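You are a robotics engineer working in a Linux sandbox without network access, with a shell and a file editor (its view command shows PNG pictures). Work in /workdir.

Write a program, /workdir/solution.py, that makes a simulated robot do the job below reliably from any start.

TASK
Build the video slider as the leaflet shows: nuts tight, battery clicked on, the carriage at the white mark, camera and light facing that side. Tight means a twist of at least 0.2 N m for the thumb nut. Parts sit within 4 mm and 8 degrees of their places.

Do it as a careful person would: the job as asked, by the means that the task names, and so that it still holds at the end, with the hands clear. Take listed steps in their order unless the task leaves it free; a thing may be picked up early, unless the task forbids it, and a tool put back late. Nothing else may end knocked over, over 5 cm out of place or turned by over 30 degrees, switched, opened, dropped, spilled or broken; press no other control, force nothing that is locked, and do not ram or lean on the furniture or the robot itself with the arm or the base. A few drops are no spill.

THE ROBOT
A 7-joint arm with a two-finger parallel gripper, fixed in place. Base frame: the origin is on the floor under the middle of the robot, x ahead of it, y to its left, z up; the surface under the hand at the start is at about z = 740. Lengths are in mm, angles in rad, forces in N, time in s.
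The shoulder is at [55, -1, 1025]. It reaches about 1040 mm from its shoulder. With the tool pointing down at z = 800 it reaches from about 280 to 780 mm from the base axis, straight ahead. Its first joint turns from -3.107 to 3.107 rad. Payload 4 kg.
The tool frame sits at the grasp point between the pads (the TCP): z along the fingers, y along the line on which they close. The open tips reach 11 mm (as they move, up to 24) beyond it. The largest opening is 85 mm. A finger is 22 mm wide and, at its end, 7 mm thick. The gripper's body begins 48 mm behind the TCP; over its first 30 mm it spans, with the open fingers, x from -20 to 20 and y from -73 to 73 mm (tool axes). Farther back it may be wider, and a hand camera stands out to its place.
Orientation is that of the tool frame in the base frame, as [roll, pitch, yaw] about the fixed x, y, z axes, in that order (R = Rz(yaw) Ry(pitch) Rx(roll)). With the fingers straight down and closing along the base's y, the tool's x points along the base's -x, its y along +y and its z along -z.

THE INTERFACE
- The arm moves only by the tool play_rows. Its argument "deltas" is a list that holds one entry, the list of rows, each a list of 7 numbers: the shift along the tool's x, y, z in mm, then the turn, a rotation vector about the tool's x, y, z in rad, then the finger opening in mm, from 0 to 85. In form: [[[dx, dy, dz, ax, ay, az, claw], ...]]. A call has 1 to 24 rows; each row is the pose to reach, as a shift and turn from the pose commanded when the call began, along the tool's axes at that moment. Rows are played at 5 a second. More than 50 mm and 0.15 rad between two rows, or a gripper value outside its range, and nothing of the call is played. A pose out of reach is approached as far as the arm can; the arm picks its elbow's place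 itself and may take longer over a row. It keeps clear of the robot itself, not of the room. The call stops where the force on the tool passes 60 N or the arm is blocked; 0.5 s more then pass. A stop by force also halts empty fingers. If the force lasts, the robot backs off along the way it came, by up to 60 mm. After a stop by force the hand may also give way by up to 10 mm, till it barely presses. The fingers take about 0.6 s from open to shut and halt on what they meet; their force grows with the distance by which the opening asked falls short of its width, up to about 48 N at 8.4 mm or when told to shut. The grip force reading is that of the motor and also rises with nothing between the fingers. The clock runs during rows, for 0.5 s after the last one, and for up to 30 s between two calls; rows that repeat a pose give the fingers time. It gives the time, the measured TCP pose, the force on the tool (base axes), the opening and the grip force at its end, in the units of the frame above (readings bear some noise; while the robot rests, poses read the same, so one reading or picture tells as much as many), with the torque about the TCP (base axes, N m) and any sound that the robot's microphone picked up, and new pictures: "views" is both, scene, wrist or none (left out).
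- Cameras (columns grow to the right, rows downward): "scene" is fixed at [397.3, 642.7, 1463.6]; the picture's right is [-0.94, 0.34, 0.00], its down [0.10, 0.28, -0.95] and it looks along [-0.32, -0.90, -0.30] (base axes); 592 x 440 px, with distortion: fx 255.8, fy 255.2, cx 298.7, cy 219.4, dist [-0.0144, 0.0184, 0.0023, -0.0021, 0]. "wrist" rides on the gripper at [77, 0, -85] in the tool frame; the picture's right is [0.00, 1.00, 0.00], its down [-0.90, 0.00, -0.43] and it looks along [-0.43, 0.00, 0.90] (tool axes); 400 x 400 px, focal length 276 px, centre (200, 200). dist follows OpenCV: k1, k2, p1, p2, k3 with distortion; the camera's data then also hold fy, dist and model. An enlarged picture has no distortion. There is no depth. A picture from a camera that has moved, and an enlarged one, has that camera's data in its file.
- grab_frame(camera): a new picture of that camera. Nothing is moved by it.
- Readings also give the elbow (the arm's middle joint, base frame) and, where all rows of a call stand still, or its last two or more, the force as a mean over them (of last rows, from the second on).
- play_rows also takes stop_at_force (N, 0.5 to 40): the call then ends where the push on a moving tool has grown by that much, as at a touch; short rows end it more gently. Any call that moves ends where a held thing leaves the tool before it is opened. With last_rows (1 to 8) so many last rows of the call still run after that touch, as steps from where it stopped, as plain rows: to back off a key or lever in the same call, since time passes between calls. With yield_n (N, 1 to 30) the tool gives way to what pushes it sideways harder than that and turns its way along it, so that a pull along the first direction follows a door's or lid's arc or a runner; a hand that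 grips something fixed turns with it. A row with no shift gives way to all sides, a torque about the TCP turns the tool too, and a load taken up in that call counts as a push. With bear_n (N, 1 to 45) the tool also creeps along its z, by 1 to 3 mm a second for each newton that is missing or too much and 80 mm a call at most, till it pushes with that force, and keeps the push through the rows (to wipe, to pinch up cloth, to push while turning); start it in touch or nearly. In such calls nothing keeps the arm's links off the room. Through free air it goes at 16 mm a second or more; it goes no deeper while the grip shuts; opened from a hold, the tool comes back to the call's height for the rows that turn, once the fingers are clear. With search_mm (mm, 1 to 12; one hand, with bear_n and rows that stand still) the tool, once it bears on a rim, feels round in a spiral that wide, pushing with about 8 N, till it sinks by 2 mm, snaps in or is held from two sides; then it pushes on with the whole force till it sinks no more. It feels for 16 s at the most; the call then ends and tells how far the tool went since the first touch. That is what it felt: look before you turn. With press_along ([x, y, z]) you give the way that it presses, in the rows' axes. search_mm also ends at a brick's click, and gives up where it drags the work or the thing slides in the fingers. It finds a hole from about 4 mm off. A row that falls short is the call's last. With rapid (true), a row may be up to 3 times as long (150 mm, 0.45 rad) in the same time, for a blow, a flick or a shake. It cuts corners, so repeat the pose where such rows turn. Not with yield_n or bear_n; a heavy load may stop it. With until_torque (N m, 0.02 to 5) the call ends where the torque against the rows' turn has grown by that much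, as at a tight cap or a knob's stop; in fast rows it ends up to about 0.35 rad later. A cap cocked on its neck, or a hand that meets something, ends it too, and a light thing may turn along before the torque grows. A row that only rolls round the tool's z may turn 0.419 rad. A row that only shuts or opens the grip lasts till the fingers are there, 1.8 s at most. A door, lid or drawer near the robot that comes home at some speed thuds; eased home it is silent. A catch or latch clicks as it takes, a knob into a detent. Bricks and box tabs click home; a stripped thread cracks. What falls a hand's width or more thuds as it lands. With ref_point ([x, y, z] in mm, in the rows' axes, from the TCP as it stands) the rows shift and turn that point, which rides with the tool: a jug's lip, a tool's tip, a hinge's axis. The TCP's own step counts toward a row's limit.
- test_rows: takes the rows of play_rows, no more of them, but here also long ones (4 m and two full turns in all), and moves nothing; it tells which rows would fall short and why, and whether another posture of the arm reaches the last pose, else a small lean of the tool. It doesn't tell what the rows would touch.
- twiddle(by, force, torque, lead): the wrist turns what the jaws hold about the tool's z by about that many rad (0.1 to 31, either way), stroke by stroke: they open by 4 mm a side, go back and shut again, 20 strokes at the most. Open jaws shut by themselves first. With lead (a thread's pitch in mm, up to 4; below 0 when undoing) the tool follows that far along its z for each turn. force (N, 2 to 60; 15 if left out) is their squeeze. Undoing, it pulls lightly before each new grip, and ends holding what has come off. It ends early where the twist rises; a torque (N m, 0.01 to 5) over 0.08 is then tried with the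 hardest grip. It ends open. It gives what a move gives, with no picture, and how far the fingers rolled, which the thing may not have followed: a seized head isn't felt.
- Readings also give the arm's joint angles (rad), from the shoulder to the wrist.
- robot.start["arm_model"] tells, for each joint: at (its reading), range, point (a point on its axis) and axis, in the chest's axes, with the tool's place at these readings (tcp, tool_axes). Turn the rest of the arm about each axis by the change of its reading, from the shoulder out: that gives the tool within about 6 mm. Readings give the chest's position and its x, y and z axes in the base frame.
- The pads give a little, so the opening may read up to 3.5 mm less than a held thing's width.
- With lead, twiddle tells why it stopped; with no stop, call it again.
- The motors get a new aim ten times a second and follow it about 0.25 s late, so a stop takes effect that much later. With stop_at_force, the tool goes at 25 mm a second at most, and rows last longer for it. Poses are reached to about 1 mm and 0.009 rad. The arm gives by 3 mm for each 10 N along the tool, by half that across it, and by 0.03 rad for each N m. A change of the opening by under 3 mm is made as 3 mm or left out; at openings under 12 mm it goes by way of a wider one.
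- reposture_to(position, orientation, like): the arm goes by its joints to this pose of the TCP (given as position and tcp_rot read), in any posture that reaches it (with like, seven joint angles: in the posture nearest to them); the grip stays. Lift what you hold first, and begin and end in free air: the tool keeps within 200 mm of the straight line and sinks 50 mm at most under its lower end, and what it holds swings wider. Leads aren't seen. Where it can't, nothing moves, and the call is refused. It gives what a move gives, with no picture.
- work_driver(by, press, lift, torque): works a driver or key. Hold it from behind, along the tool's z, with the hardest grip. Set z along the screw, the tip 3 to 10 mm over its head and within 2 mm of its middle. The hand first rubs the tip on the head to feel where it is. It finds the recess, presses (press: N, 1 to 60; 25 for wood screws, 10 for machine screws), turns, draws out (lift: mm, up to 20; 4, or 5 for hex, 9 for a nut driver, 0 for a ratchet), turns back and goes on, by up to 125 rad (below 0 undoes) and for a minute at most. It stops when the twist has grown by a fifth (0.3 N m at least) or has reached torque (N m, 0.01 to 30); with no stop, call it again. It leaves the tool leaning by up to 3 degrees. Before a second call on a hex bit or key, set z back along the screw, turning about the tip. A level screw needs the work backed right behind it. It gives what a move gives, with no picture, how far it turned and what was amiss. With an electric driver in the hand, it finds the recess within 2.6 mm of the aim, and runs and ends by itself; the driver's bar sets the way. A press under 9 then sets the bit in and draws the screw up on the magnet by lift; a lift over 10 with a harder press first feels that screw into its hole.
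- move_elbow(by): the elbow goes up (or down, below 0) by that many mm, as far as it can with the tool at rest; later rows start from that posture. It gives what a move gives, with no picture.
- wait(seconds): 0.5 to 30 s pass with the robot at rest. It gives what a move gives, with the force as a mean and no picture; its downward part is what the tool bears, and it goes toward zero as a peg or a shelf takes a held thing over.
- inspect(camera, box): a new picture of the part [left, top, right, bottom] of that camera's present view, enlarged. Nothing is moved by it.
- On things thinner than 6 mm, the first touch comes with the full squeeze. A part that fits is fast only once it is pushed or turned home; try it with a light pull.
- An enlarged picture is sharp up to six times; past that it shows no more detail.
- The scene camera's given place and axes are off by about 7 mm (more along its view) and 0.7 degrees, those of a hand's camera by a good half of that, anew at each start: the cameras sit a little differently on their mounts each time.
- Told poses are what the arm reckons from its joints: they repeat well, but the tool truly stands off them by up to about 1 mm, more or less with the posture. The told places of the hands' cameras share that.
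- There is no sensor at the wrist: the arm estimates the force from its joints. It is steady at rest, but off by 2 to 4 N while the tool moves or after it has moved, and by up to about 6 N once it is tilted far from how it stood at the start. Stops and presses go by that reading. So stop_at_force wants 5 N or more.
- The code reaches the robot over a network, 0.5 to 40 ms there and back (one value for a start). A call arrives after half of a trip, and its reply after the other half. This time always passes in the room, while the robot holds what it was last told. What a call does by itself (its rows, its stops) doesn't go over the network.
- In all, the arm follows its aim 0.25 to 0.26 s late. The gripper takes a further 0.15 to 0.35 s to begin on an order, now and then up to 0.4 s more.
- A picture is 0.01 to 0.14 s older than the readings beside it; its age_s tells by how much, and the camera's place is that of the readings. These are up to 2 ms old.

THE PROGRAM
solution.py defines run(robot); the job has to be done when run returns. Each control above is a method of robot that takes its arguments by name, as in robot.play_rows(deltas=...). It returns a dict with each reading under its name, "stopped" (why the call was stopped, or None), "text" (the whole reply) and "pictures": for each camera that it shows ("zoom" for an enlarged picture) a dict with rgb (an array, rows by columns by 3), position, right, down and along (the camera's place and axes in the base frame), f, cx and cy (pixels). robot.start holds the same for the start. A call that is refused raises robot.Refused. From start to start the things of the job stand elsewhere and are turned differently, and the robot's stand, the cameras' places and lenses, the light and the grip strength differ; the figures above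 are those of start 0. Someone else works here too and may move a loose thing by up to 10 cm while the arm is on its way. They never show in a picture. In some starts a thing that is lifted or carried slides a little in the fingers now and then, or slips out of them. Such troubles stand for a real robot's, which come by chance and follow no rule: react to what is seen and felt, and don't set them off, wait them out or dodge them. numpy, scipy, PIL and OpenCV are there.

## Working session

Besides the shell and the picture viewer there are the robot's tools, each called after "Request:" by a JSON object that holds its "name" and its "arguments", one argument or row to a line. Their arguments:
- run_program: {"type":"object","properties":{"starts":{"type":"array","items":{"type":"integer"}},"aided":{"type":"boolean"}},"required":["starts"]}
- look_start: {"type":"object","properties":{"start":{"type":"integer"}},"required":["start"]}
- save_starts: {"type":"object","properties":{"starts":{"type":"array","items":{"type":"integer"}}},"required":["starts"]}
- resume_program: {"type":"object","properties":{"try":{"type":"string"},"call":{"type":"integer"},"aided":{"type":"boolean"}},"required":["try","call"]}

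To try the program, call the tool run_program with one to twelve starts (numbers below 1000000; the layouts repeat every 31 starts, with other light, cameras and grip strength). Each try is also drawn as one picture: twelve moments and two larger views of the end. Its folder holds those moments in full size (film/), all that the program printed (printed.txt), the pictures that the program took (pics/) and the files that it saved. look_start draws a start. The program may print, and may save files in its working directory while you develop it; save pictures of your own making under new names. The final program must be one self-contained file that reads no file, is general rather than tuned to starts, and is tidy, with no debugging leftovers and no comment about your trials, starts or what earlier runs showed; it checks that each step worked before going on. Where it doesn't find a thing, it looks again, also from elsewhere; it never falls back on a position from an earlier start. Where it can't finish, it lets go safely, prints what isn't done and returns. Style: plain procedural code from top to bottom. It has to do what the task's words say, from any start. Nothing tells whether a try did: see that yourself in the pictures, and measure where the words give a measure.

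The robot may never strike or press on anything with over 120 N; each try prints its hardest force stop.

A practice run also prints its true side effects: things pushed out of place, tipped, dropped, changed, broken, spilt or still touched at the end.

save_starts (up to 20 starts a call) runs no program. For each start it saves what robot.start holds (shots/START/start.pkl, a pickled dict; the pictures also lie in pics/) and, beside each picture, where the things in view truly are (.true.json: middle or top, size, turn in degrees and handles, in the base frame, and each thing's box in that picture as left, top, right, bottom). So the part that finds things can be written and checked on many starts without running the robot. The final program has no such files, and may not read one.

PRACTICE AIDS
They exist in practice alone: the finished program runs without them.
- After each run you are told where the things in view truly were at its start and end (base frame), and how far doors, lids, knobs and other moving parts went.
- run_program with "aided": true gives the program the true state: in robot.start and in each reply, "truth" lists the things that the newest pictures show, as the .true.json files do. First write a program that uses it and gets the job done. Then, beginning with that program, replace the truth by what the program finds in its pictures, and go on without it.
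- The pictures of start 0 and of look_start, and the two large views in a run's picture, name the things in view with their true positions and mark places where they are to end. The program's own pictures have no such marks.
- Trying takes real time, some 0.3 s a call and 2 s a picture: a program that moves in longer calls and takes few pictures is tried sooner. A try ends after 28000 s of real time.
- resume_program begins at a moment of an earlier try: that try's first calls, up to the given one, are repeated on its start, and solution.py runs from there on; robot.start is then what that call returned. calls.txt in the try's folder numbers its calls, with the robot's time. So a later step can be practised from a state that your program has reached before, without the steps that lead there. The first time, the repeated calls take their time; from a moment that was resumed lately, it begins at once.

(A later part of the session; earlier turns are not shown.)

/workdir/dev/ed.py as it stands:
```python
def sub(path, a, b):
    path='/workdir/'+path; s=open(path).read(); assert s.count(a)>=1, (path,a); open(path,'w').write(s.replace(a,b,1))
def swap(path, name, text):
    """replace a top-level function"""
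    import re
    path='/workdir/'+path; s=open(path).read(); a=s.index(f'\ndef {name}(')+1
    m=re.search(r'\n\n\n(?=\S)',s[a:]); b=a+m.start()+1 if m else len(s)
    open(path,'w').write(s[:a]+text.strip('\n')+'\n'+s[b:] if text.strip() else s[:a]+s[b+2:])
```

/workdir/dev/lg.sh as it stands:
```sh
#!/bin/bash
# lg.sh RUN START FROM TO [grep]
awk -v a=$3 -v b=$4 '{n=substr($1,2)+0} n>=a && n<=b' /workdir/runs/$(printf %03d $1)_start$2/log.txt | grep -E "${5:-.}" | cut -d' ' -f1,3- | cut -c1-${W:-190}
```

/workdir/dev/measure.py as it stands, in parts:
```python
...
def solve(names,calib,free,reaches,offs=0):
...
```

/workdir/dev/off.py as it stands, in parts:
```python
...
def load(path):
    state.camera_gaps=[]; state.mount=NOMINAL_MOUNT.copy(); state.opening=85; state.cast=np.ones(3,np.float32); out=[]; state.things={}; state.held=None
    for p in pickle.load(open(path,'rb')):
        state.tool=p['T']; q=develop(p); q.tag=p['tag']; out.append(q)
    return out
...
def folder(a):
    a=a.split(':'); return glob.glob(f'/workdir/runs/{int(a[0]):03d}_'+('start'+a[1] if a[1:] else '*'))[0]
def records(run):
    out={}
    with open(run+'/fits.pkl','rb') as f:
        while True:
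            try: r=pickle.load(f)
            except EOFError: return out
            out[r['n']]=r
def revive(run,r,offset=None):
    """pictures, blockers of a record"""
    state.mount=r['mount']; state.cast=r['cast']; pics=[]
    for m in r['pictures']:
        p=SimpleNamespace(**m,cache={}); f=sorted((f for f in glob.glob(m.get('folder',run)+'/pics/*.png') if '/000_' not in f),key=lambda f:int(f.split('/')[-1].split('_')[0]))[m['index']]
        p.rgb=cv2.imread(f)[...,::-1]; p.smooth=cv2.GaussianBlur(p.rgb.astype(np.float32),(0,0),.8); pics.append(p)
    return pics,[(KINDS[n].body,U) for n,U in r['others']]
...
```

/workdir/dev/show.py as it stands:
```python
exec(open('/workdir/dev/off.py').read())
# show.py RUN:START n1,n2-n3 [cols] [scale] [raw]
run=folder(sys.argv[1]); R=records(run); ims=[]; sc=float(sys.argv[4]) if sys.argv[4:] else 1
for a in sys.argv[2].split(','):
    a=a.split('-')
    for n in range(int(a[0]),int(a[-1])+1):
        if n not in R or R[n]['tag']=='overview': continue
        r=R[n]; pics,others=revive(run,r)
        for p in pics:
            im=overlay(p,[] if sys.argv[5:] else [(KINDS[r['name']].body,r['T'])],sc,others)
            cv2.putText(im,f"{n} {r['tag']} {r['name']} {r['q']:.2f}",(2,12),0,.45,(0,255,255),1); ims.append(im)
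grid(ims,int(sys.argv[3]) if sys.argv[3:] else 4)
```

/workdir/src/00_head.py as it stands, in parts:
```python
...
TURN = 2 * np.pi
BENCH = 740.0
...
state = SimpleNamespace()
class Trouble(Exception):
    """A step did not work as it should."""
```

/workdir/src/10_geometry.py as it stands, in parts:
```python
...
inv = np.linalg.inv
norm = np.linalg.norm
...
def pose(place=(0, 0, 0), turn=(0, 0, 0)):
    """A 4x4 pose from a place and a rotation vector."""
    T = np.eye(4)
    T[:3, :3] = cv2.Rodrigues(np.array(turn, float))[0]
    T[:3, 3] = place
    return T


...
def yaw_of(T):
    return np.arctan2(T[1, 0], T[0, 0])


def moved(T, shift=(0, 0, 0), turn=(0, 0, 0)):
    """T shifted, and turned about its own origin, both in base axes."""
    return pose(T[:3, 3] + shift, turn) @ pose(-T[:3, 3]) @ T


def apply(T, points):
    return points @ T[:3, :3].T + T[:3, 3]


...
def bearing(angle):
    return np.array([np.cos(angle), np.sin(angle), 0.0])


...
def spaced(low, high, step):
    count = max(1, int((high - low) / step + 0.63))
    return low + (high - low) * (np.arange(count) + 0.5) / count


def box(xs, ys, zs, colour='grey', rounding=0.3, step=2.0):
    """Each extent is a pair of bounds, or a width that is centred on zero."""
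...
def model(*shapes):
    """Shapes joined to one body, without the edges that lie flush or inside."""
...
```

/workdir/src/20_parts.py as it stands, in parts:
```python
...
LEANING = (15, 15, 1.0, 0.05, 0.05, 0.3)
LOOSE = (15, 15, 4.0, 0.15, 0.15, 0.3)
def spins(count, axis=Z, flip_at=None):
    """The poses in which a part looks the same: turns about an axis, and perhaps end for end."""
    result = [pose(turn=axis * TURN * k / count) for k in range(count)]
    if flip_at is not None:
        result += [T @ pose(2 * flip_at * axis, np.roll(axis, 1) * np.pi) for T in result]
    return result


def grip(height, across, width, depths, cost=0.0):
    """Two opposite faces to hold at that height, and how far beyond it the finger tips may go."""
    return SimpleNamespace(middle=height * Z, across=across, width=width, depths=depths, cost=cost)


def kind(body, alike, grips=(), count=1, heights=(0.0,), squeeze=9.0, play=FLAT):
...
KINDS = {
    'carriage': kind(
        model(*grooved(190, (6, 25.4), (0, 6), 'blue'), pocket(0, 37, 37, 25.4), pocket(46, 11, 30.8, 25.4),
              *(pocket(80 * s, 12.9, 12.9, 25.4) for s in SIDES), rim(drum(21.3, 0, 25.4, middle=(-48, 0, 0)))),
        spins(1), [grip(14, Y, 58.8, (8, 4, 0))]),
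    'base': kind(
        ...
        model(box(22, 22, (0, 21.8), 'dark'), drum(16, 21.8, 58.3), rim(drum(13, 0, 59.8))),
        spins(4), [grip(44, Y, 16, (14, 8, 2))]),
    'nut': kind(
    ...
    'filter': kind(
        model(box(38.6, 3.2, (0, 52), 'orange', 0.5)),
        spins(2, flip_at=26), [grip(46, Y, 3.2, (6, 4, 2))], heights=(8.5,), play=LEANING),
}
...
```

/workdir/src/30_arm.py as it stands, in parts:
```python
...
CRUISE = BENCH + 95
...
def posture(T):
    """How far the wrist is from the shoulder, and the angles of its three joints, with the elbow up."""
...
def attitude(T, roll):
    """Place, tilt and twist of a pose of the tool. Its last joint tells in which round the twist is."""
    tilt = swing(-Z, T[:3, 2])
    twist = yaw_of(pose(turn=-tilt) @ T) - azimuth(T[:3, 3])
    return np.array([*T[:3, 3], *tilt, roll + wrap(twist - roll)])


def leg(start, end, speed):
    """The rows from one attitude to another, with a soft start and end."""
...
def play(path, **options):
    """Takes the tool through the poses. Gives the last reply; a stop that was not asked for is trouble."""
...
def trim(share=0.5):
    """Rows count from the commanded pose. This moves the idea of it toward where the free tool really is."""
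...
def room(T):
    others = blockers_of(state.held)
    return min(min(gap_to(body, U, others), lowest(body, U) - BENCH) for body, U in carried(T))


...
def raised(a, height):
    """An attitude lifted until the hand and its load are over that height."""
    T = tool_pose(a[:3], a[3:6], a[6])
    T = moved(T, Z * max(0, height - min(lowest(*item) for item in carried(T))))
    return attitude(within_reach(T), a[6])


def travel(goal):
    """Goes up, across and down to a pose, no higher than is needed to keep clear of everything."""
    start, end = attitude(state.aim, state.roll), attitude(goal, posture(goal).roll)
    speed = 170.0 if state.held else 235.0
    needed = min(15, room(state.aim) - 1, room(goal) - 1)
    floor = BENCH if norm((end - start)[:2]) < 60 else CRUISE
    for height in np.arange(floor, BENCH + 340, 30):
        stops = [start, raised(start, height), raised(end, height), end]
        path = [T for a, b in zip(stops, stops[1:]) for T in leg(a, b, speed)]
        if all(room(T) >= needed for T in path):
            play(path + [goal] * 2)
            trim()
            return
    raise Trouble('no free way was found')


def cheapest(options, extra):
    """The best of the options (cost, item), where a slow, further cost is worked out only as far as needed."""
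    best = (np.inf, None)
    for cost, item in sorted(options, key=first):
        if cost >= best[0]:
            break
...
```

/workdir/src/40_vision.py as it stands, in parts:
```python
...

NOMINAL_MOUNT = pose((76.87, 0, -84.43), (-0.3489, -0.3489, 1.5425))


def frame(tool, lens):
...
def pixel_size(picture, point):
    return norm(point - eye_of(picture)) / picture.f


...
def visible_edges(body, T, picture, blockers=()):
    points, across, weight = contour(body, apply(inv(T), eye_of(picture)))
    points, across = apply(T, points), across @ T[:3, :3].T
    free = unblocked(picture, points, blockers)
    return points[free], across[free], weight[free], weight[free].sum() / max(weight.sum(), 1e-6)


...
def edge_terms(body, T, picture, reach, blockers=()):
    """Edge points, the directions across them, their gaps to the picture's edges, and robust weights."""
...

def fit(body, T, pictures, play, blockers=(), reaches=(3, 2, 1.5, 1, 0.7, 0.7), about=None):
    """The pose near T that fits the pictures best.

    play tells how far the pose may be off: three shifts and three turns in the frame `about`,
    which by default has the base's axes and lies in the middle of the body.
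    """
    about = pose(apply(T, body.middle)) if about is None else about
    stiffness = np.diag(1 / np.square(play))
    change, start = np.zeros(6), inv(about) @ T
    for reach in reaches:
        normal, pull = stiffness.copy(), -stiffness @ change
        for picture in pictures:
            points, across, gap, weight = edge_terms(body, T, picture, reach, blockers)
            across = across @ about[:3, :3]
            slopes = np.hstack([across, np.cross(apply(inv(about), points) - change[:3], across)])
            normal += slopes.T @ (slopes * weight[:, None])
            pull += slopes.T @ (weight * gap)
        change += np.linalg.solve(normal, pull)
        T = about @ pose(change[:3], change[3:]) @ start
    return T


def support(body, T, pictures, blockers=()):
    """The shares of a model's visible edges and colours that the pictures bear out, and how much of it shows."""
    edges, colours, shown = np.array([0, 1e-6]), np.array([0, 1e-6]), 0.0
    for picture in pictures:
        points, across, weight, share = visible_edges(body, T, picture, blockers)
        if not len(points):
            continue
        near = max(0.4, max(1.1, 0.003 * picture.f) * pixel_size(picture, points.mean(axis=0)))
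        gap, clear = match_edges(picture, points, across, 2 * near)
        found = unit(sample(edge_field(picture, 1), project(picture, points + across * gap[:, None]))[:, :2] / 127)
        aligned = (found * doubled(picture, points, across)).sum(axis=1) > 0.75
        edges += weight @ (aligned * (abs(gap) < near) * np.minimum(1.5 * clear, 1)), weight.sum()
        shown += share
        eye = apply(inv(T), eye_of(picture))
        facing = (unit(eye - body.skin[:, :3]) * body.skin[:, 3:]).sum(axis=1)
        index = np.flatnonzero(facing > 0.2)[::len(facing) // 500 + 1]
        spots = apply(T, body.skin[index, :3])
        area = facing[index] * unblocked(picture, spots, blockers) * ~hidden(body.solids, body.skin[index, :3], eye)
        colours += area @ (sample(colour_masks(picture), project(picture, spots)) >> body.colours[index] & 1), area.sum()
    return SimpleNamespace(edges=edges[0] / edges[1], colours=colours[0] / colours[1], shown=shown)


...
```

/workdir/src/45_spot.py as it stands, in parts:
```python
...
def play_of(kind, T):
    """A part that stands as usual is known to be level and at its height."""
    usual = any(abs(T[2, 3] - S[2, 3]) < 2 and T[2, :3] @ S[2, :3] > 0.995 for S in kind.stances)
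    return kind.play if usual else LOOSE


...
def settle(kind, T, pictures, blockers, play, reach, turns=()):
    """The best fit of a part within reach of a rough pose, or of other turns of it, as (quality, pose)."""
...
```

View /workdir/tmp/a.png

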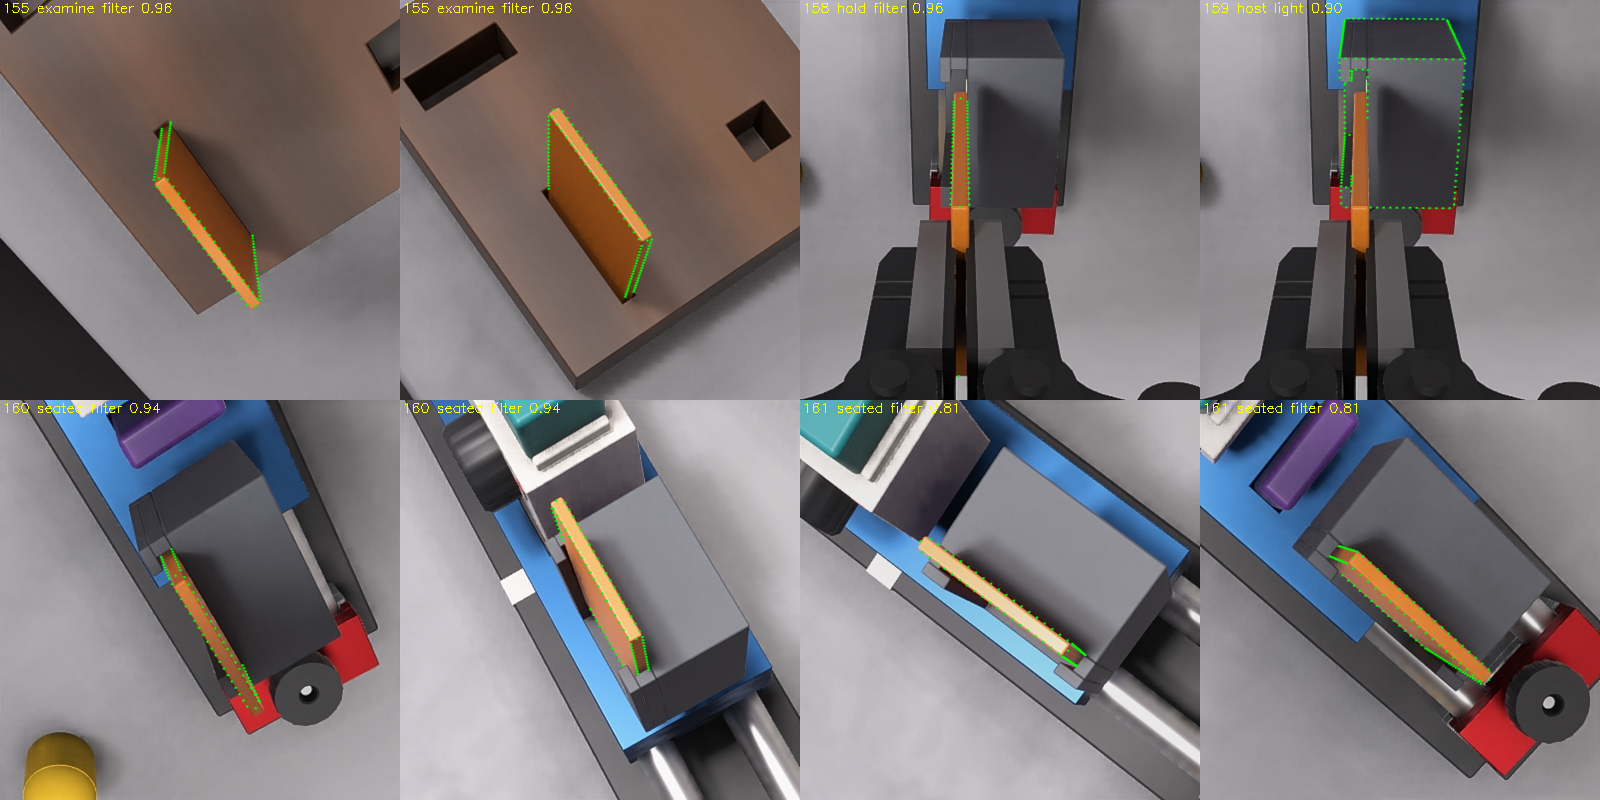

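```bash
cd /workdir; grep -h " mount " runs/01[67]_start*/log.txt | cut -c1-120; dev/lg.sh 17 6 0 30 | cut -c1-120;  dev/lg.sh 17 6 172 300 "examine|refit|TROUBLE|spotted|plan"; OMP_NUM_THREADS=1 python3 dev/show.py 17:6 14,56,26,27,71 4 1
```

```text
#14 28s mount [5.22 0.96 -0.76] [4.81 4.94 -9.58] cast [0.99 0.98 1.03]
#16 33s mount [-4.95 0.7 6.63] [4.16 5.63 1.43] cast [0.97 0.98 1.05]
#16 33s mount [1.47 2.36 -5.6] [-0.88 -4.6 -3.62] cast [1.01 0.99 1]
#16 34s mount [-0.2 0.62 3.81] [-3.78 -2.84 -5.09] cast [1 0.98 1.01]
#14 29s mount [-1.34 -2.9 -0.94] [-4.44 -5.3 -6.74] cast [1.03 0.98 0.99]
#14 30s mount [0.44 -0.78 -0.23] [-4.29 0.78 -2.69] cast [0.97 0.99 1.03]
#14 30s mount [1.03 6.06 -1.4] [12.07 -9.69 -3.41] cast [0.99 0.97 1.04]
#16 34s mount [-0.04 0.57 3.83] [-4.07 -3.23 -6.24] cast [1 0.98 1.01]
#18 38s mount [2.58 -0.88 -6.54] [-7.33 1.92 2.22] cast [1.02 0.98 1]
#16 34s mount [-0.81 2.86 -1.95] [-1.36 7.37 1.21] cast [1.01 0.98 1.01]
#2 fit1 first carriage q 0.81 [305.3 -407.7 737.8] [-0.81 3.34 -2.49]
#4 fit2 calibrate carriage q 1.00 [305.2 -408.1 737.5] [-0.76 2.9 -2.76]
#6 fit3 calibrate carriage q 0.97 [304.6 -411 737] [-1.34 0.05 -3.31]
#8 fit4 calibrate carriage q 0.96 [302.8 -408.9 734.5] [-2.4 1.32 -5.9]
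#10 fit5 calibrate carriage q 0.96 [307.1 -414.3 738.6] [1.15 -3.31 -1.67]
#12 fit6 calibrate carriage q 0.95 [308 -411.5 736.6] [2.05 -0.33 -3.68]
#14 fit7 calibrate carriage q 0.98 [308.9 -410.2 737.2] [2.84 0.93 -3.13]
#14 mount [1.03 6.06 -1.4] [12.07 -9.69 -3.41] cast [0.99 0.97 1.04]
#184 fit26 examine rod q 0.61 [270 -248.2 759.8] (0.48 0.61) [-0.01 0.76 0.78]
#184 plan rod cost 0.00 width 15 spare 15 tcp [-0 0 18.47] tilt 0.00 0.00 roll 1.68 1.79 stretch 331 606
#188 fit27 refit rod q 0.30 [270 -248.3 759.8] 0.23 [0 0.02 0] [0.01 0.74 0.78]
#188 TROUBLE the rod is no longer where it was
#200 fit28 examine rod q 0.61 [270.1 -248.4 759.7] (0.44 0.61) [0.14 0.61 0.66]
#200 plan rod cost 0.00 width 15 spare 15 tcp [-0 0 18.47] tilt 0.00 0.00 roll -1.47 1.79 stretch 332 606
#204 fit29 refit rod q 0.58 [270.1 -248.4 759.7] 0.23 [0 0.04 0] [0.11 0.63 0.66]
#239 fit32 examine rod q 0.70 [297.4 -329.3 747.5] (0.70 0.53) [0.36 0.7 0.47]
#239 plan rod cost 1.23 width 15 spare 8 tcp [0 0 -19.97] tilt 0.00 0.00 roll 1.74 1.80 stretch 410 571
#243 fit33 refit rod q 0.29 [297.4 -329.3 747.5] 0.23 [-0 0.02 -0] [0.37 0.69 0.47]
#243 TROUBLE the rod is no longer where it was
#256 fit34 examine rod q 0.77 [297.6 -329.2 747.8] (0.77 0.53) [0.58 0.85 0.82]
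#256 plan rod cost 1.16 width 15 spare 8 tcp [0 0 -18.47] tilt 0.00 0.00 roll 1.73 1.80 stretch 409 571
#260 fit35 refit rod q 0.21 [297.6 -329.2 747.8] 0.23 [-0 0.01 -0] [0.59 0.84 0.82]
#260 TROUBLE the rod is no longer where it was
#273 fit36 examine rod q 0.78 [297.6 -329.2 747.7] (0.78 0.51) [0.59 0.77 0.73]
#273 plan rod cost 1.21 width 15 spare 8 tcp [0 0 -18.47] tilt 0.00 0.00 roll 1.73 1.80 stretch 409 571
#277 fit37 refit rod q 0.24 [297.6 -329.2 747.7] 0.23 [-0 0.02 -0] [0.6 0.76 0.73]
#277 TROUBLE the rod is no longer where it was
#290 fit38 examine rod q 0.76 [297.6 -329.1 747.7] (0.76 0.48) [0.64 0.89 0.73]
#290 plan rod cost 1.20 width 15 spare 8 tcp [0 0 -18.47] tilt 0.00 0.00 roll -1.41 1.80 stretch 409 571
#294 fit39 refit rod q 0.51 [297.6 -329.1 747.7] 0.23 [-0 0.05 0] [0.61 0.93 0.73]
```

View /workdir/tmp/a.png

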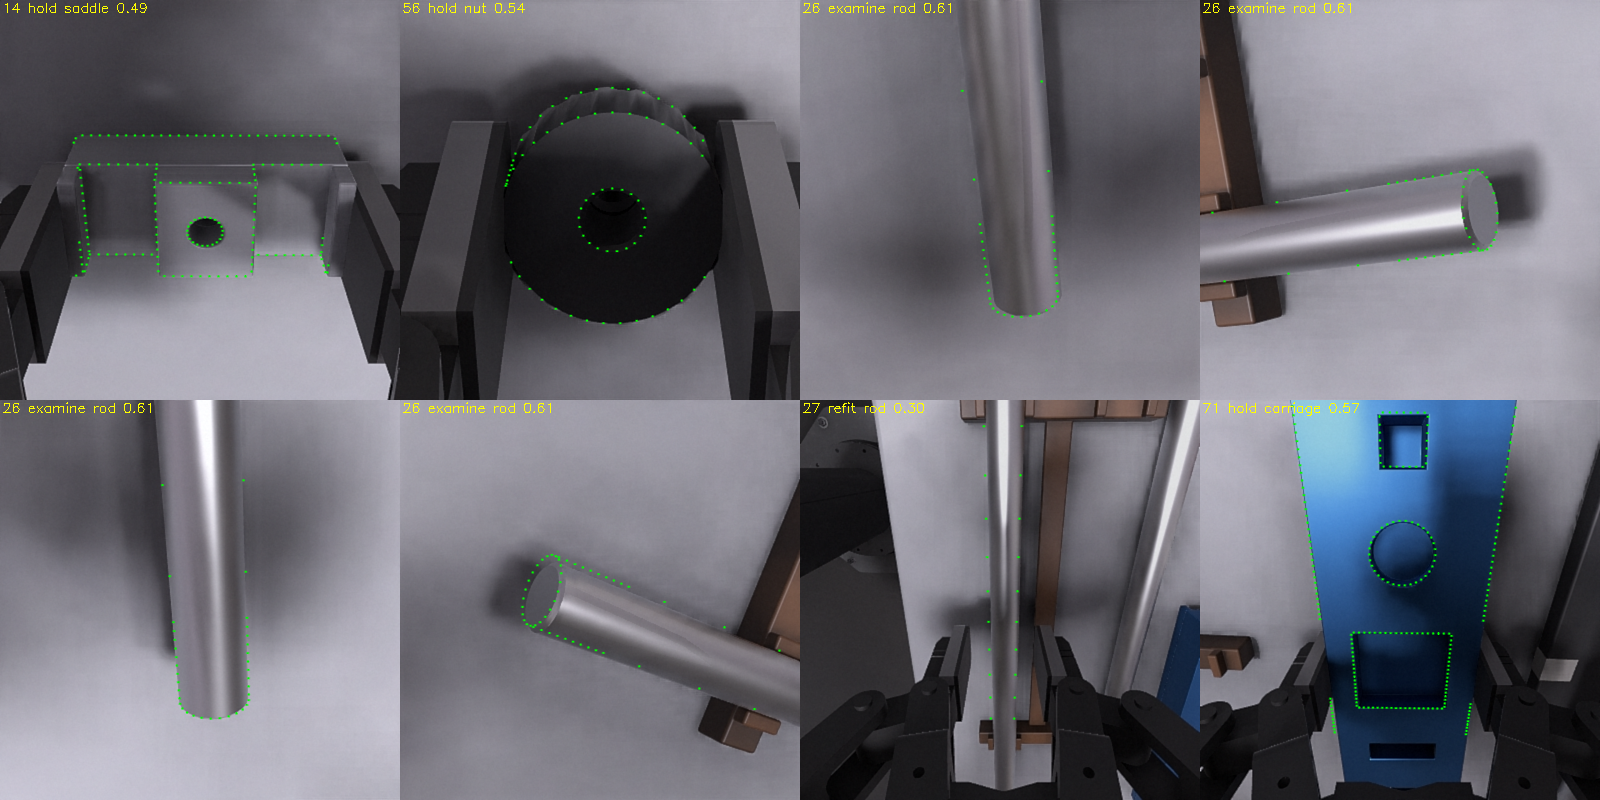

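```bash
cd /workdir; dev/lg.sh 17 4 304 440 "seated|twiddle|twists|pushed|landed|grip"; dev/lg.sh 17 6 523 596 "plan|TROUBLE|examine|grip"; grep -h twists runs/017_*/log.txt | cut -d' ' -f3-; OMP_NUM_THREADS=1 python3 dev/show.py 17:4 52-57 6 0.65
```

```text
#304 fit46 seated clamp q 0.88 [650.7 -374.2 773] [-0.15 -0.4 -0.89] [1 -4 2] [0.69 -0.19 -0.26]
#315 grip nut opening 26.40 width 26
#322 landed [-0.06 -0.36 0.33] [-4 -2 -2] F (-1.00 -2.40 -0.50) op 26.40 
#323 pushed [0.13 -0.43 -1.42] [-3 2 -1] F (-2.80 -0.60 3.30) op 26.40 
#330 fit52 seated nut q 0.93 [439.3 -612.7 794.4] [-0.29 0.07 -1.08] [-1 -2 -0] 
#336 twiddle 16.00 None [-0.59 0.21 27.16]
#337 twiddle 13.27 None [-5.09 3.91 25.36]
#338 twiddle 8.54 the twist at the wrist rose to the torque asked for [-5.29 3.81 24.66]
#342 fit53 seated nut q 0.08 [439.1 -613 788.7] [-0.03 0.11 -0.29] [-3 -4 0] 
#347 fit54 seated nut q 0.08 [438.9 -612.9 787.5] [0.05 -0.09 -1.43] [0 1 -0] 
#352 twiddle 0.02 the twist at the wrist rose to the torque asked for [-1.39 2.61 28.76]
#356 fit55 seated nut q 0.46 [437.5 -611.4 788.4] [-0.14 -2.1 -0.52] [7 2 -0] 
#360 fit56 seated nut q 0.32 [437.9 -611.8 788.2] [-0.08 -1.56 -0.79] [1 -4 -0] 
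#365 twiddle 0.04 the twist at the wrist rose to the torque asked for [-1.49 2.41 28.96]
#369 fit57 seated nut q 0.70 [437.3 -611.2 788.4] [-0.15 -2.44 -0.5] [1 1 -0] 
#381 twists -0.06 (0.00 0.05 -0.07 0.16 0.42 0.43)
#394 grip nut opening 26.10 width 26
#400 landed [-0.31 0.46 0.2] [-3 -2 -0] F (0.50 -1.70 0.50) op 26.10 
#401 pushed [0.01 0.06 -2.1] [-1 -3 -2] F (0.30 -2.30 2.30) op 26.10 
#408 fit63 seated nut q 0.86 [650.9 -375.1 794.3] [-0.1 0.07 -1.39] [3 -0 -0] 
#413 twiddle 16.00 None [-0.44 0.16 26.28]
#414 twiddle 13.44 None [-0.24 0.36 24.68]
#415 twiddle 8.73 the twist at the wrist rose to the torque asked for [-0.74 0.46 23.48]
#419 fit64 seated nut q 0.88 [650.3 -375.2 787.8] [0.03 0.04 -1.36] [-4 -7 0] 
#440 twists 0.09 (0.00 0.05 -0.22 0.13 0.28 0.30 0.44 0.29 0.20 0.17 0.34 0.08 -0.21 0.04)
#530 fit75 examine level q 0.99 [675.8 -496.4 740.5] (0.99) [0.82 0.56 0.54]
#530 plan level none
#542 plan level cost 1.36 width 20 spare 15 tcp [10.91 0 29.9] tilt 0.52 0.52 roll 1.82 -0.52 stretch 702 615
#548 grip level opening 19.60 width 20
#550 TROUBLE no free way was found
#576 fit79 examine level q 1.00 [415.7 -271.6 742.3] (1.00) [-0.3 -0.57 2.34]
#576 plan level cost 0.06 width 20 spare 15 tcp [-0 0 30.83] tilt 0.00 0.00 roll 1.98 1.46 stretch 451 584
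#582 grip level opening 20.00 width 20
twists -0.06 (0.00 0.05 -0.07 0.16 0.42 0.43)
twists 0.09 (0.00 0.05 -0.22 0.13 0.28 0.30 0.44 0.29 0.20 0.17 0.34 0.08 -0.21 0.04)
twists 0.03 (0.00 0.26 0.24 0.32 0.44 0.31 0.22 0.05 0.25 0.48 0.55)
twists 0.10 (0.00 0.14 0.29 0.26 0.18 0.25 0.51)
twists 0.01 (0.00 0.22 0.27 0.30 0.19 0.03 0.04 0.06 0.22 0.38 0.28 0.16 0.18 -0.01)
twists -0.10 (0.00 0.26 0.21 0.29 0.40 0.24 0.34 0.16 0.46 0.38)
twists -0.02 (0.00 0.21 0.32 0.48 0.29 0.29 0.30 0.16 0.41 0.52)
twists 0.06 (0.00 0.12 0.08 0.09 0.23 0.25 0.32 0.38 0.44)
twists -0.01 (0.00 0.28 0.37 0.23 0.50 0.35)
twists -0.07 (0.00 0.07 0.18 0.28 0.36 0.24 0.41 0.61)
twists -0.00 (0.00 0.10 0.27 0.07 0.12 0.35 0.41)
twists 0.02 (0.00 0.35 0.30 0.17 0.36 0.53)
```

View /workdir/tmp/a.png

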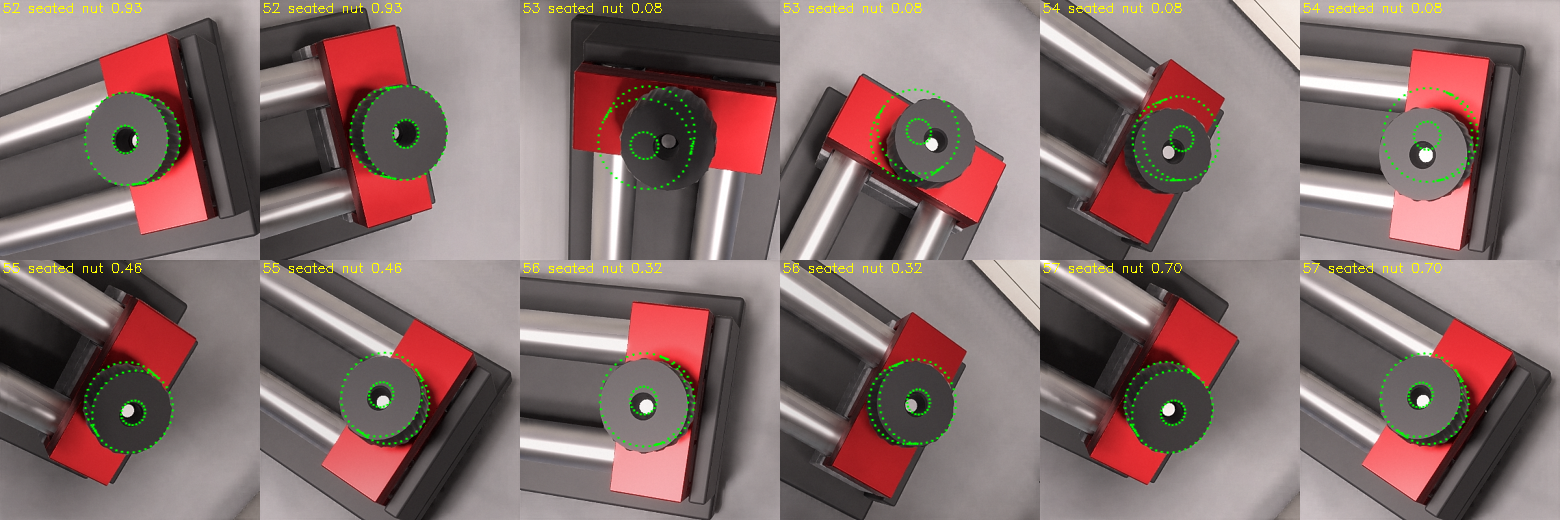

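```bash
cd /workdir
python3 - <<'E'
import json,glob,numpy as np,pickle
for s in range(20):
    fs=glob.glob(f'/workdir/shots/{s}/pics/*.true.json')+glob.glob(f'/workdir/shots/{s}/*.true.json')
    T={}
    for f in fs:
        d=json.load(open(f))
        for t in (d if isinstance(d,list) else d.get('things',[])): T.setdefault(t['name'],t)
    b=T.get('slider base')
    if s==0: print(b, list(T))
    if not b: print(s,'none'); continue
    c=np.array(b['centre'][:2]); a=np.radians(b.get('turn',b.get('turn_deg',0)) or 0)
    d=np.array([np.cos(a),np.sin(a)])
    print(s, c, [round(np.linalg.norm(c+k*159*d-(58,0))) for k in (1,-1)], round(np.linalg.norm(c-(58,0))))
E
```

```text
{'name': 'slider base', 'centre': [486.0, -421.0, 770.0], 'size': [356.0, 80.0, 60.0], 'yaw': -137.0, 'tilt': 0, 'foot_top_z': [740.0, 800.0], 'box': [134, 267, 287, 396]} ['slider base', 'rod saddle', 'slider rod', 'rod clamp', 'carriage', 'bubble level', 'camera riser', 'mini camera', 'accessory post', 'memory drive', 'microphone', 'windscreen']
0 [ 486. -421.] [722, 500] 600
1 [451. 414.] [690, 476] 571
2 [ 468. -450.] [725, 515] 609
3 [ 450. -388.] [674, 453] 552
4 [ 544. -493.] [812, 592] 692
5 [ 499. -485.] [772, 561] 656
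6 [ 378. -488.] [684, 514] 584
7 [ 509. -474.] [773, 557] 654
8 [ 474. -509.] [768, 570] 657
9 [ 519. -416.] [747, 514] 621
10 [ 452. -449.] [712, 507] 597
11 [ 491. -436.] [735, 515] 614
12 [ 509. -332.] [694, 442] 560
13 [ 466. -432.] [713, 499] 594
14 [ 475. -431.] [719, 502] 600
15 [ 418. -500.] [721, 539] 616
16 [ 507. -492.] [782, 571] 666
17 [ 509. -403.] [731, 498] 605
18 [ 588. -218.] [723, 430] 573
19 [ 500. -407.] [726, 496] 601
```

```bash
cd /workdir && python3 - <<'E'
import json,glob,numpy as np,pickle
out=[]
for s in range(20):
    T={}
    for f in glob.glob(f'/workdir/shots/{s}/pics/*.true.json')+glob.glob(f'/workdir/shots/{s}/*.true.json'):
        d=json.load(open(f))
        for t in (d if isinstance(d,list) else d.get('things',[])): T.setdefault(t['name'],t)
    b=T['slider base']; c=np.array(b['centre'][:2]); a=np.radians(b['yaw']); d=np.array([np.cos(a),np.sin(a)])
    out.append((s,max(round(np.linalg.norm(c+k*159*d-(58,0))) for k in (1,-1))))
print(out, np.mean([o[1] for o in out]), np.std([o[1] for o in out]))
E
grep -h twiddle runs/017_start{5,7,8}/log.txt | cut -d' ' -f3- | sed 's/the twist at the wrist rose to the torque asked for/T/'
```

```text
[(0, 628), (1, 602), (2, 642), (3, 577), (4, 719), (5, 690), (6, 638), (7, 677), (8, 692), (9, 654), (10, 631), (11, 635), (12, 605), (13, 630), (14, 626), (15, 663), (16, 699), (17, 634), (18, 644), (19, 638)] 646.2 34.27768953707353
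twiddle 16.00 None [-1.15 -0.61 25.55]
twiddle 13.61 None [-1.05 -0.61 23.95]
twiddle 7.80 T [-1.05 -0.01 22.55]
twiddle 16.00 None [0.1 0.65 25.48]
twiddle 13.61 None [0.4 0.25 23.68]
twiddle 7.91 T [-0.3 0.25 22.98]
twiddle 16.00 None [0.07 0.52 25.85]
twiddle 13.09 None [0.07 0.62 23.65]
twiddle 8.85 T [0.17 0.62 22.55]
twiddle 16.00 None [-0.47 -0.24 25.43]
twiddle 13.09 None [-0.47 -0.54 23.23]
twiddle 8.85 T [-0.67 -0.64 23.03]
twiddle 16.00 None [-0.04 0.08 25.66]
twiddle 13.61 None [-0.24 -0.02 24.26]
twiddle 8.20 T [0.66 0.18 22.96]
twiddle 16.00 None [-0.15 -0.65 25.96]
twiddle 13.61 None [-0.15 -0.35 24.76]
twiddle 8.03 T [0.35 0.85 23.66]
```

```bash
cd /workdir && cp -r src tmp/src_017 && cat > tmp/p1.py <<'E'
exec(open('/workdir/dev/ed.py').read())
V='src/40_vision.py'
sub(V,"NOMINAL_MOUNT = pose((76.87, 0, -84.43), (-0.3489, -0.3489, 1.5425))\n","NOMINAL_MOUNT = pose((76.87, 0, -84.43), (-0.3489, -0.3489, 1.5425))\nSLACK = 0.5  # how far the camera may be from its told place, anew in each picture\n")
swap(V,'fit','''
def fit(body, T, pictures, play, blockers=(), reaches=(3, 2, 1.5, 1, 0.7, 0.7), about=None):
    """The pose near T that fits the pictures best.

    play tells how far the pose may be off: three shifts and three turns in the frame `about`,
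    which by default has the base's axes and lies in the middle of the body.
    """
    about = pose(apply(T, body.middle)) if about is None else about
    slack = SLACK if len(pictures) > 1 else 1e-3
    stiffness = np.diag(1 / np.square([*play, *[slack] * 3 * len(pictures)]))
    change, start = np.zeros(len(stiffness)), inv(about) @ T
    for reach in reaches:
        normal, pull = stiffness.copy(), -stiffness @ change
        for k, picture in enumerate(pictures):
            index = np.r_[:6, 6 + 3 * k:9 + 3 * k]
            seen = moved(T, about[:3, :3] @ change[index[6:]])
            points, across, gap, weight = edge_terms(body, seen, picture, reach, blockers)
            across = across @ about[:3, :3]
            slopes = np.hstack([across, np.cross(apply(inv(about), points) - change[:3], across), across])
            normal[np.ix_(index, index)] += slopes.T @ (slopes * weight[:, None])
            pull[index] += slopes.T @ (weight * gap)
        change += np.linalg.solve(normal, pull)
        T = about @ pose(change[:3], change[3:6]) @ start
    return T


def fit_around(body, T, pictures, play, blockers, spread=2.2, about=None):
    """Fits from T and from a ring of places round it, so that a neighbour's edge does not catch the model."""
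    starts = [T] + [moved(T, spread * bearing(a)) for a in spaced(0, TURN, TURN / 6)]
    fits = [fit(body, U, pictures, play, blockers, np.geomspace(spread, 0.5, 5), about) for U in starts]
    return max(fits, key=lambda U: support(body, U, pictures, blockers).edges - 0.015 * norm((U - T)[:3, 3]))
''')
sub(V,'''    for picture in pictures:
        points, across, weight, share = visible_edges(body, T, picture, blockers)
''','''    for picture, T in zip(pictures, as_seen(body, T, pictures, blockers)):
        points, across, weight, share = visible_edges(body, T, picture, blockers)
''')
sub(V,'''def support(body''','''def as_seen(body, T, pictures, blockers):
    """The pose for each of several pictures, shifted within the slack where they are sharp enough to show it."""
    return [fit(body, T, [picture], (SLACK,) * 3 + (1e-4,) * 3, blockers, (1.3, 0.7))
            if len(pictures) > 1 and pixel_size(picture, T[:3, 3]) < 0.7 else T for picture in pictures]


def support(body''')

P='src/20_parts.py'
swap(P,'grip','''
def grip(height, across, width, depths, cost=0.0):
    """Two opposite faces to hold at that height, and how far beyond it the finger tips may go."""
    return SimpleNamespace(middle=height * Z, across=across, width=width, depths=depths, cost=cost)
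''')
sub(P,"spins(4), [grip(44, Y, 16, (14, 8, 2))]),","spins(4), [grip(44, bearing(k * TURN / 24), 16, (14, 8, 2, -4), 0.1 * min(k, 6 - k)) for k in range(6)]),")
sub(P,'''        model(box(38.6, 3.2, (0, 52), 'orange', 0.5)),
        spins(2, flip_at=26), [grip(46, Y, 3.2, (6, 4, 2))], heights=(8.5,), play=LEANING),''','''        model(box(38.6, 3.2, (0, 56), 'orange', 0.5)),
        spins(2, flip_at=28), [grip(50, Y, 3.2, (7, 4, 2))], heights=(4.6,), play=LEANING),''')

A='src/30_arm.py'
swap(A,'travel','''
def travel(goal):
    """Goes up, across and down to a pose, no higher than is needed to keep clear of everything."""
    start, end = attitude(state.aim, state.roll), attitude(goal, posture(goal).roll)
    speed = 170.0 if state.held else 235.0
    wanted = min(15, room(state.aim) - 1, room(goal) - 1)
    floor = BENCH if norm((end - start)[:2]) < 60 else CRUISE
    clearance, best = -np.inf, []
    for height in np.arange(floor, BENCH + 340, 30):
        stops = [start, raised(start, height), raised(end, height), end]
        path = [T for a, b in zip(stops, stops[1:]) for T in leg(a, b, speed)] + [goal]
        least = min(room(T) for T in path)
        if least > clearance + 0.5:
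            clearance, best = least, path
        if clearance >= wanted:
            break
    if clearance < min(wanted, 2):
        raise Trouble('no free way was found')
    play(best + [goal])
    trim()
''')
E
python3 tmp/p1.py && cat > tmp/t5.py <<'E'
exec(open('/workdir/dev/off.py').read())
# re-run examine-like fits with the new code
for a in ['17:6','17:4','17:7']:
    run=folder(a); R=records(run); out=[]
    for n,r in R.items():
        if r['tag']=='examine' and (r['q']<0.8 or n==79):
            pics,others=revive(run,r); k=KINDS[r['name']]; t=time.time()
            res=[]
            for S in k.stances:
                T=pose((*r['T'][:2,3],S[2,3]),yaw_of(r['T'])*Z)
                q,U=settle(k,T,pics,others,play_of(k,T),14,()); res.append((round(q,2),round(U[2,3]-S[2,3],1)))
            print(a,n,r['name'],round(r['q'],2),res,f'{time.time()-t:.1f}s')
        if r['tag']=='host':
            pics,others=revive(run,r); k=KINDS[r['name']]; t=time.time()
            U=fit_around(k.body,r['before'],pics,(1,1,.1,.001,.001,.001),others)
            q=support(k.body,U,pics,others).edges; d=(U-r['T'])[:3,3]
            if norm(d)>0.4 or q<0.7: print(a,n,'HOST',r['name'],round(r['q'],2),round(q,2),d,f'{time.time()-t:.1f}s')
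E
OMP_NUM_THREADS=1 python3 tmp/t5.py | sed 's/np.float64//g'
```

```text
17:6 10 rod 0.67 [((0.56), (0.2)), ((0.82), (0.0))] 0.5s
17:6 11 rod 0.75 [((0.82), (-0.1)), ((0.52), (-0.5))] 0.6s
17:6 22 HOST base 0.37 0.97 [-1.85 -2.22  0.03] 0.3s
17:6 26 rod 0.61 [((0.4), (0.4)), ((0.83), (0.1))] 0.7s
17:6 28 rod 0.61 [((0.48), (0.6)), ((0.88), (0.2))] 0.7s
17:6 32 rod 0.7 [((0.82), (0.1)), ((0.53), (0.2))] 0.8s
17:6 34 rod 0.77 [((0.81), (0.1)), ((0.56), (0.3))] 0.7s
17:6 36 rod 0.78 [((0.76), (0.0)), ((0.51), (0.2))] 0.7s
17:6 38 rod 0.76 [((0.82), (0.1)), ((0.53), (0.4))] 0.7s
17:6 52 HOST base 0.77 0.84 [0.81 0.9  0.02] 0.2s
17:6 54 nut 0.63 [((0.67), (0.3))] 0.3s
17:6 58 HOST base 0.87 0.9 [0.65 0.71 0.02] 0.3s
17:6 73 HOST base 0.0 0.0 [0. 0. 0.] 0.1s
17:6 79 level 1.0 [((1.0), (0.5))] 0.2s
17:6 95 HOST carriage 0.46 0.82 [1.2  1.96 0.01] 0.3s
17:6 128 HOST post 0.92 0.97 [-0.35  0.33 -0.01] 0.2s
17:6 134 HOST post 0.96 0.96 [ 0.35 -0.3   0.  ] 0.2s
17:4 10 rod 0.71 [((0.61), (1.0)), ((0.89), (-0.6))] 0.5s
17:4 11 rod 0.7 [((0.86), (-0.8)), ((0.5), (-0.5))] 0.6s
17:4 27 rod 0.75 [((0.57), (0.9)), ((0.89), (-0.5))] 0.7s
17:4 31 rod 0.62 [((0.78), (-0.7)), ((0.57), (-0.4))] 0.8s
17:4 70 HOST base 0.0 0.0 [0. 0. 0.] 0.1s
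17:7 9 base 0.77 [((0.76), (-0.3))] 0.7s
17:7 11 rod 0.7 [((0.65), (0.9)), ((0.88), (-0.6))] 0.5s
17:7 12 rod 0.57 [((0.57), (0.1)), ((0.55), (-0.3))] 0.5s
17:7 16 clamp 0.42 [((0.5), (0.2))] 0.3s
17:7 17 clamp 0.52 [((0.51), (0.3))] 0.3s
17:7 38 rod 0.74 [((0.63), (0.6)), ((0.82), (-0.6))] 0.7s
17:7 42 rod 0.59 [((0.49), (0.2)), ((0.6), (-0.4))] 0.7s
17:7 69 HOST base 0.65 0.62 [ 0.05 -0.16 -0.  ] 0.3s
17:7 72 nut 0.78 [((0.78), (-0.1))] 0.3s
17:7 76 HOST base 0.79 0.84 [-0.66  1.06 -0.01] 0.2s
17:7 79 base 0.88 [((0.62), (-0.4))] 0.8s
17:7 84 HOST base 0.0 0.0 [0. 0. 0.] 0.1s
17:7 108 HOST carriage 0.56 0.94 [ 1.84 -1.79  0.01] 0.2s
17:7 123 HOST carriage 0.59 0.86 [-1.13  1.31 -0.02] 0.2s
17:7 147 HOST post 0.99 0.99 [-0.32 -0.36 -0.  ] 0.1s
```

```bash
cd /workdir && grep -E "fit(12|16|17|42|79) " runs/017_start7/log.txt | cut -c1-130; OMP_NUM_THREADS=1 python3 dev/show.py 17:7 42,79,16,17 4 0.9
```

```text
#114 190s fit12 examine rod q 0.57 [374.2 -334.1 759.2] (0.43 0.57) [1.16 -2.15 0.23]
#134 248s fit16 examine clamp q 0.42 [-65.7 -853.9 741.2] (0.42) [-648.68 -615.89 0.93]
#139 256s fit17 examine clamp q 0.52 [-62.5 -851.3 740.7] (0.52) [-645.52 -613.34 0.48]
#278 586s fit42 examine rod q 0.59 [374.2 -334.5 759.2] (0.48 0.59) [1.17 -2.47 0.19]
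#558 1440s fit79 examine base q 0.88 [509.4 -474.1 739.8] (0.88) [0.3 0.01 0.07]
```

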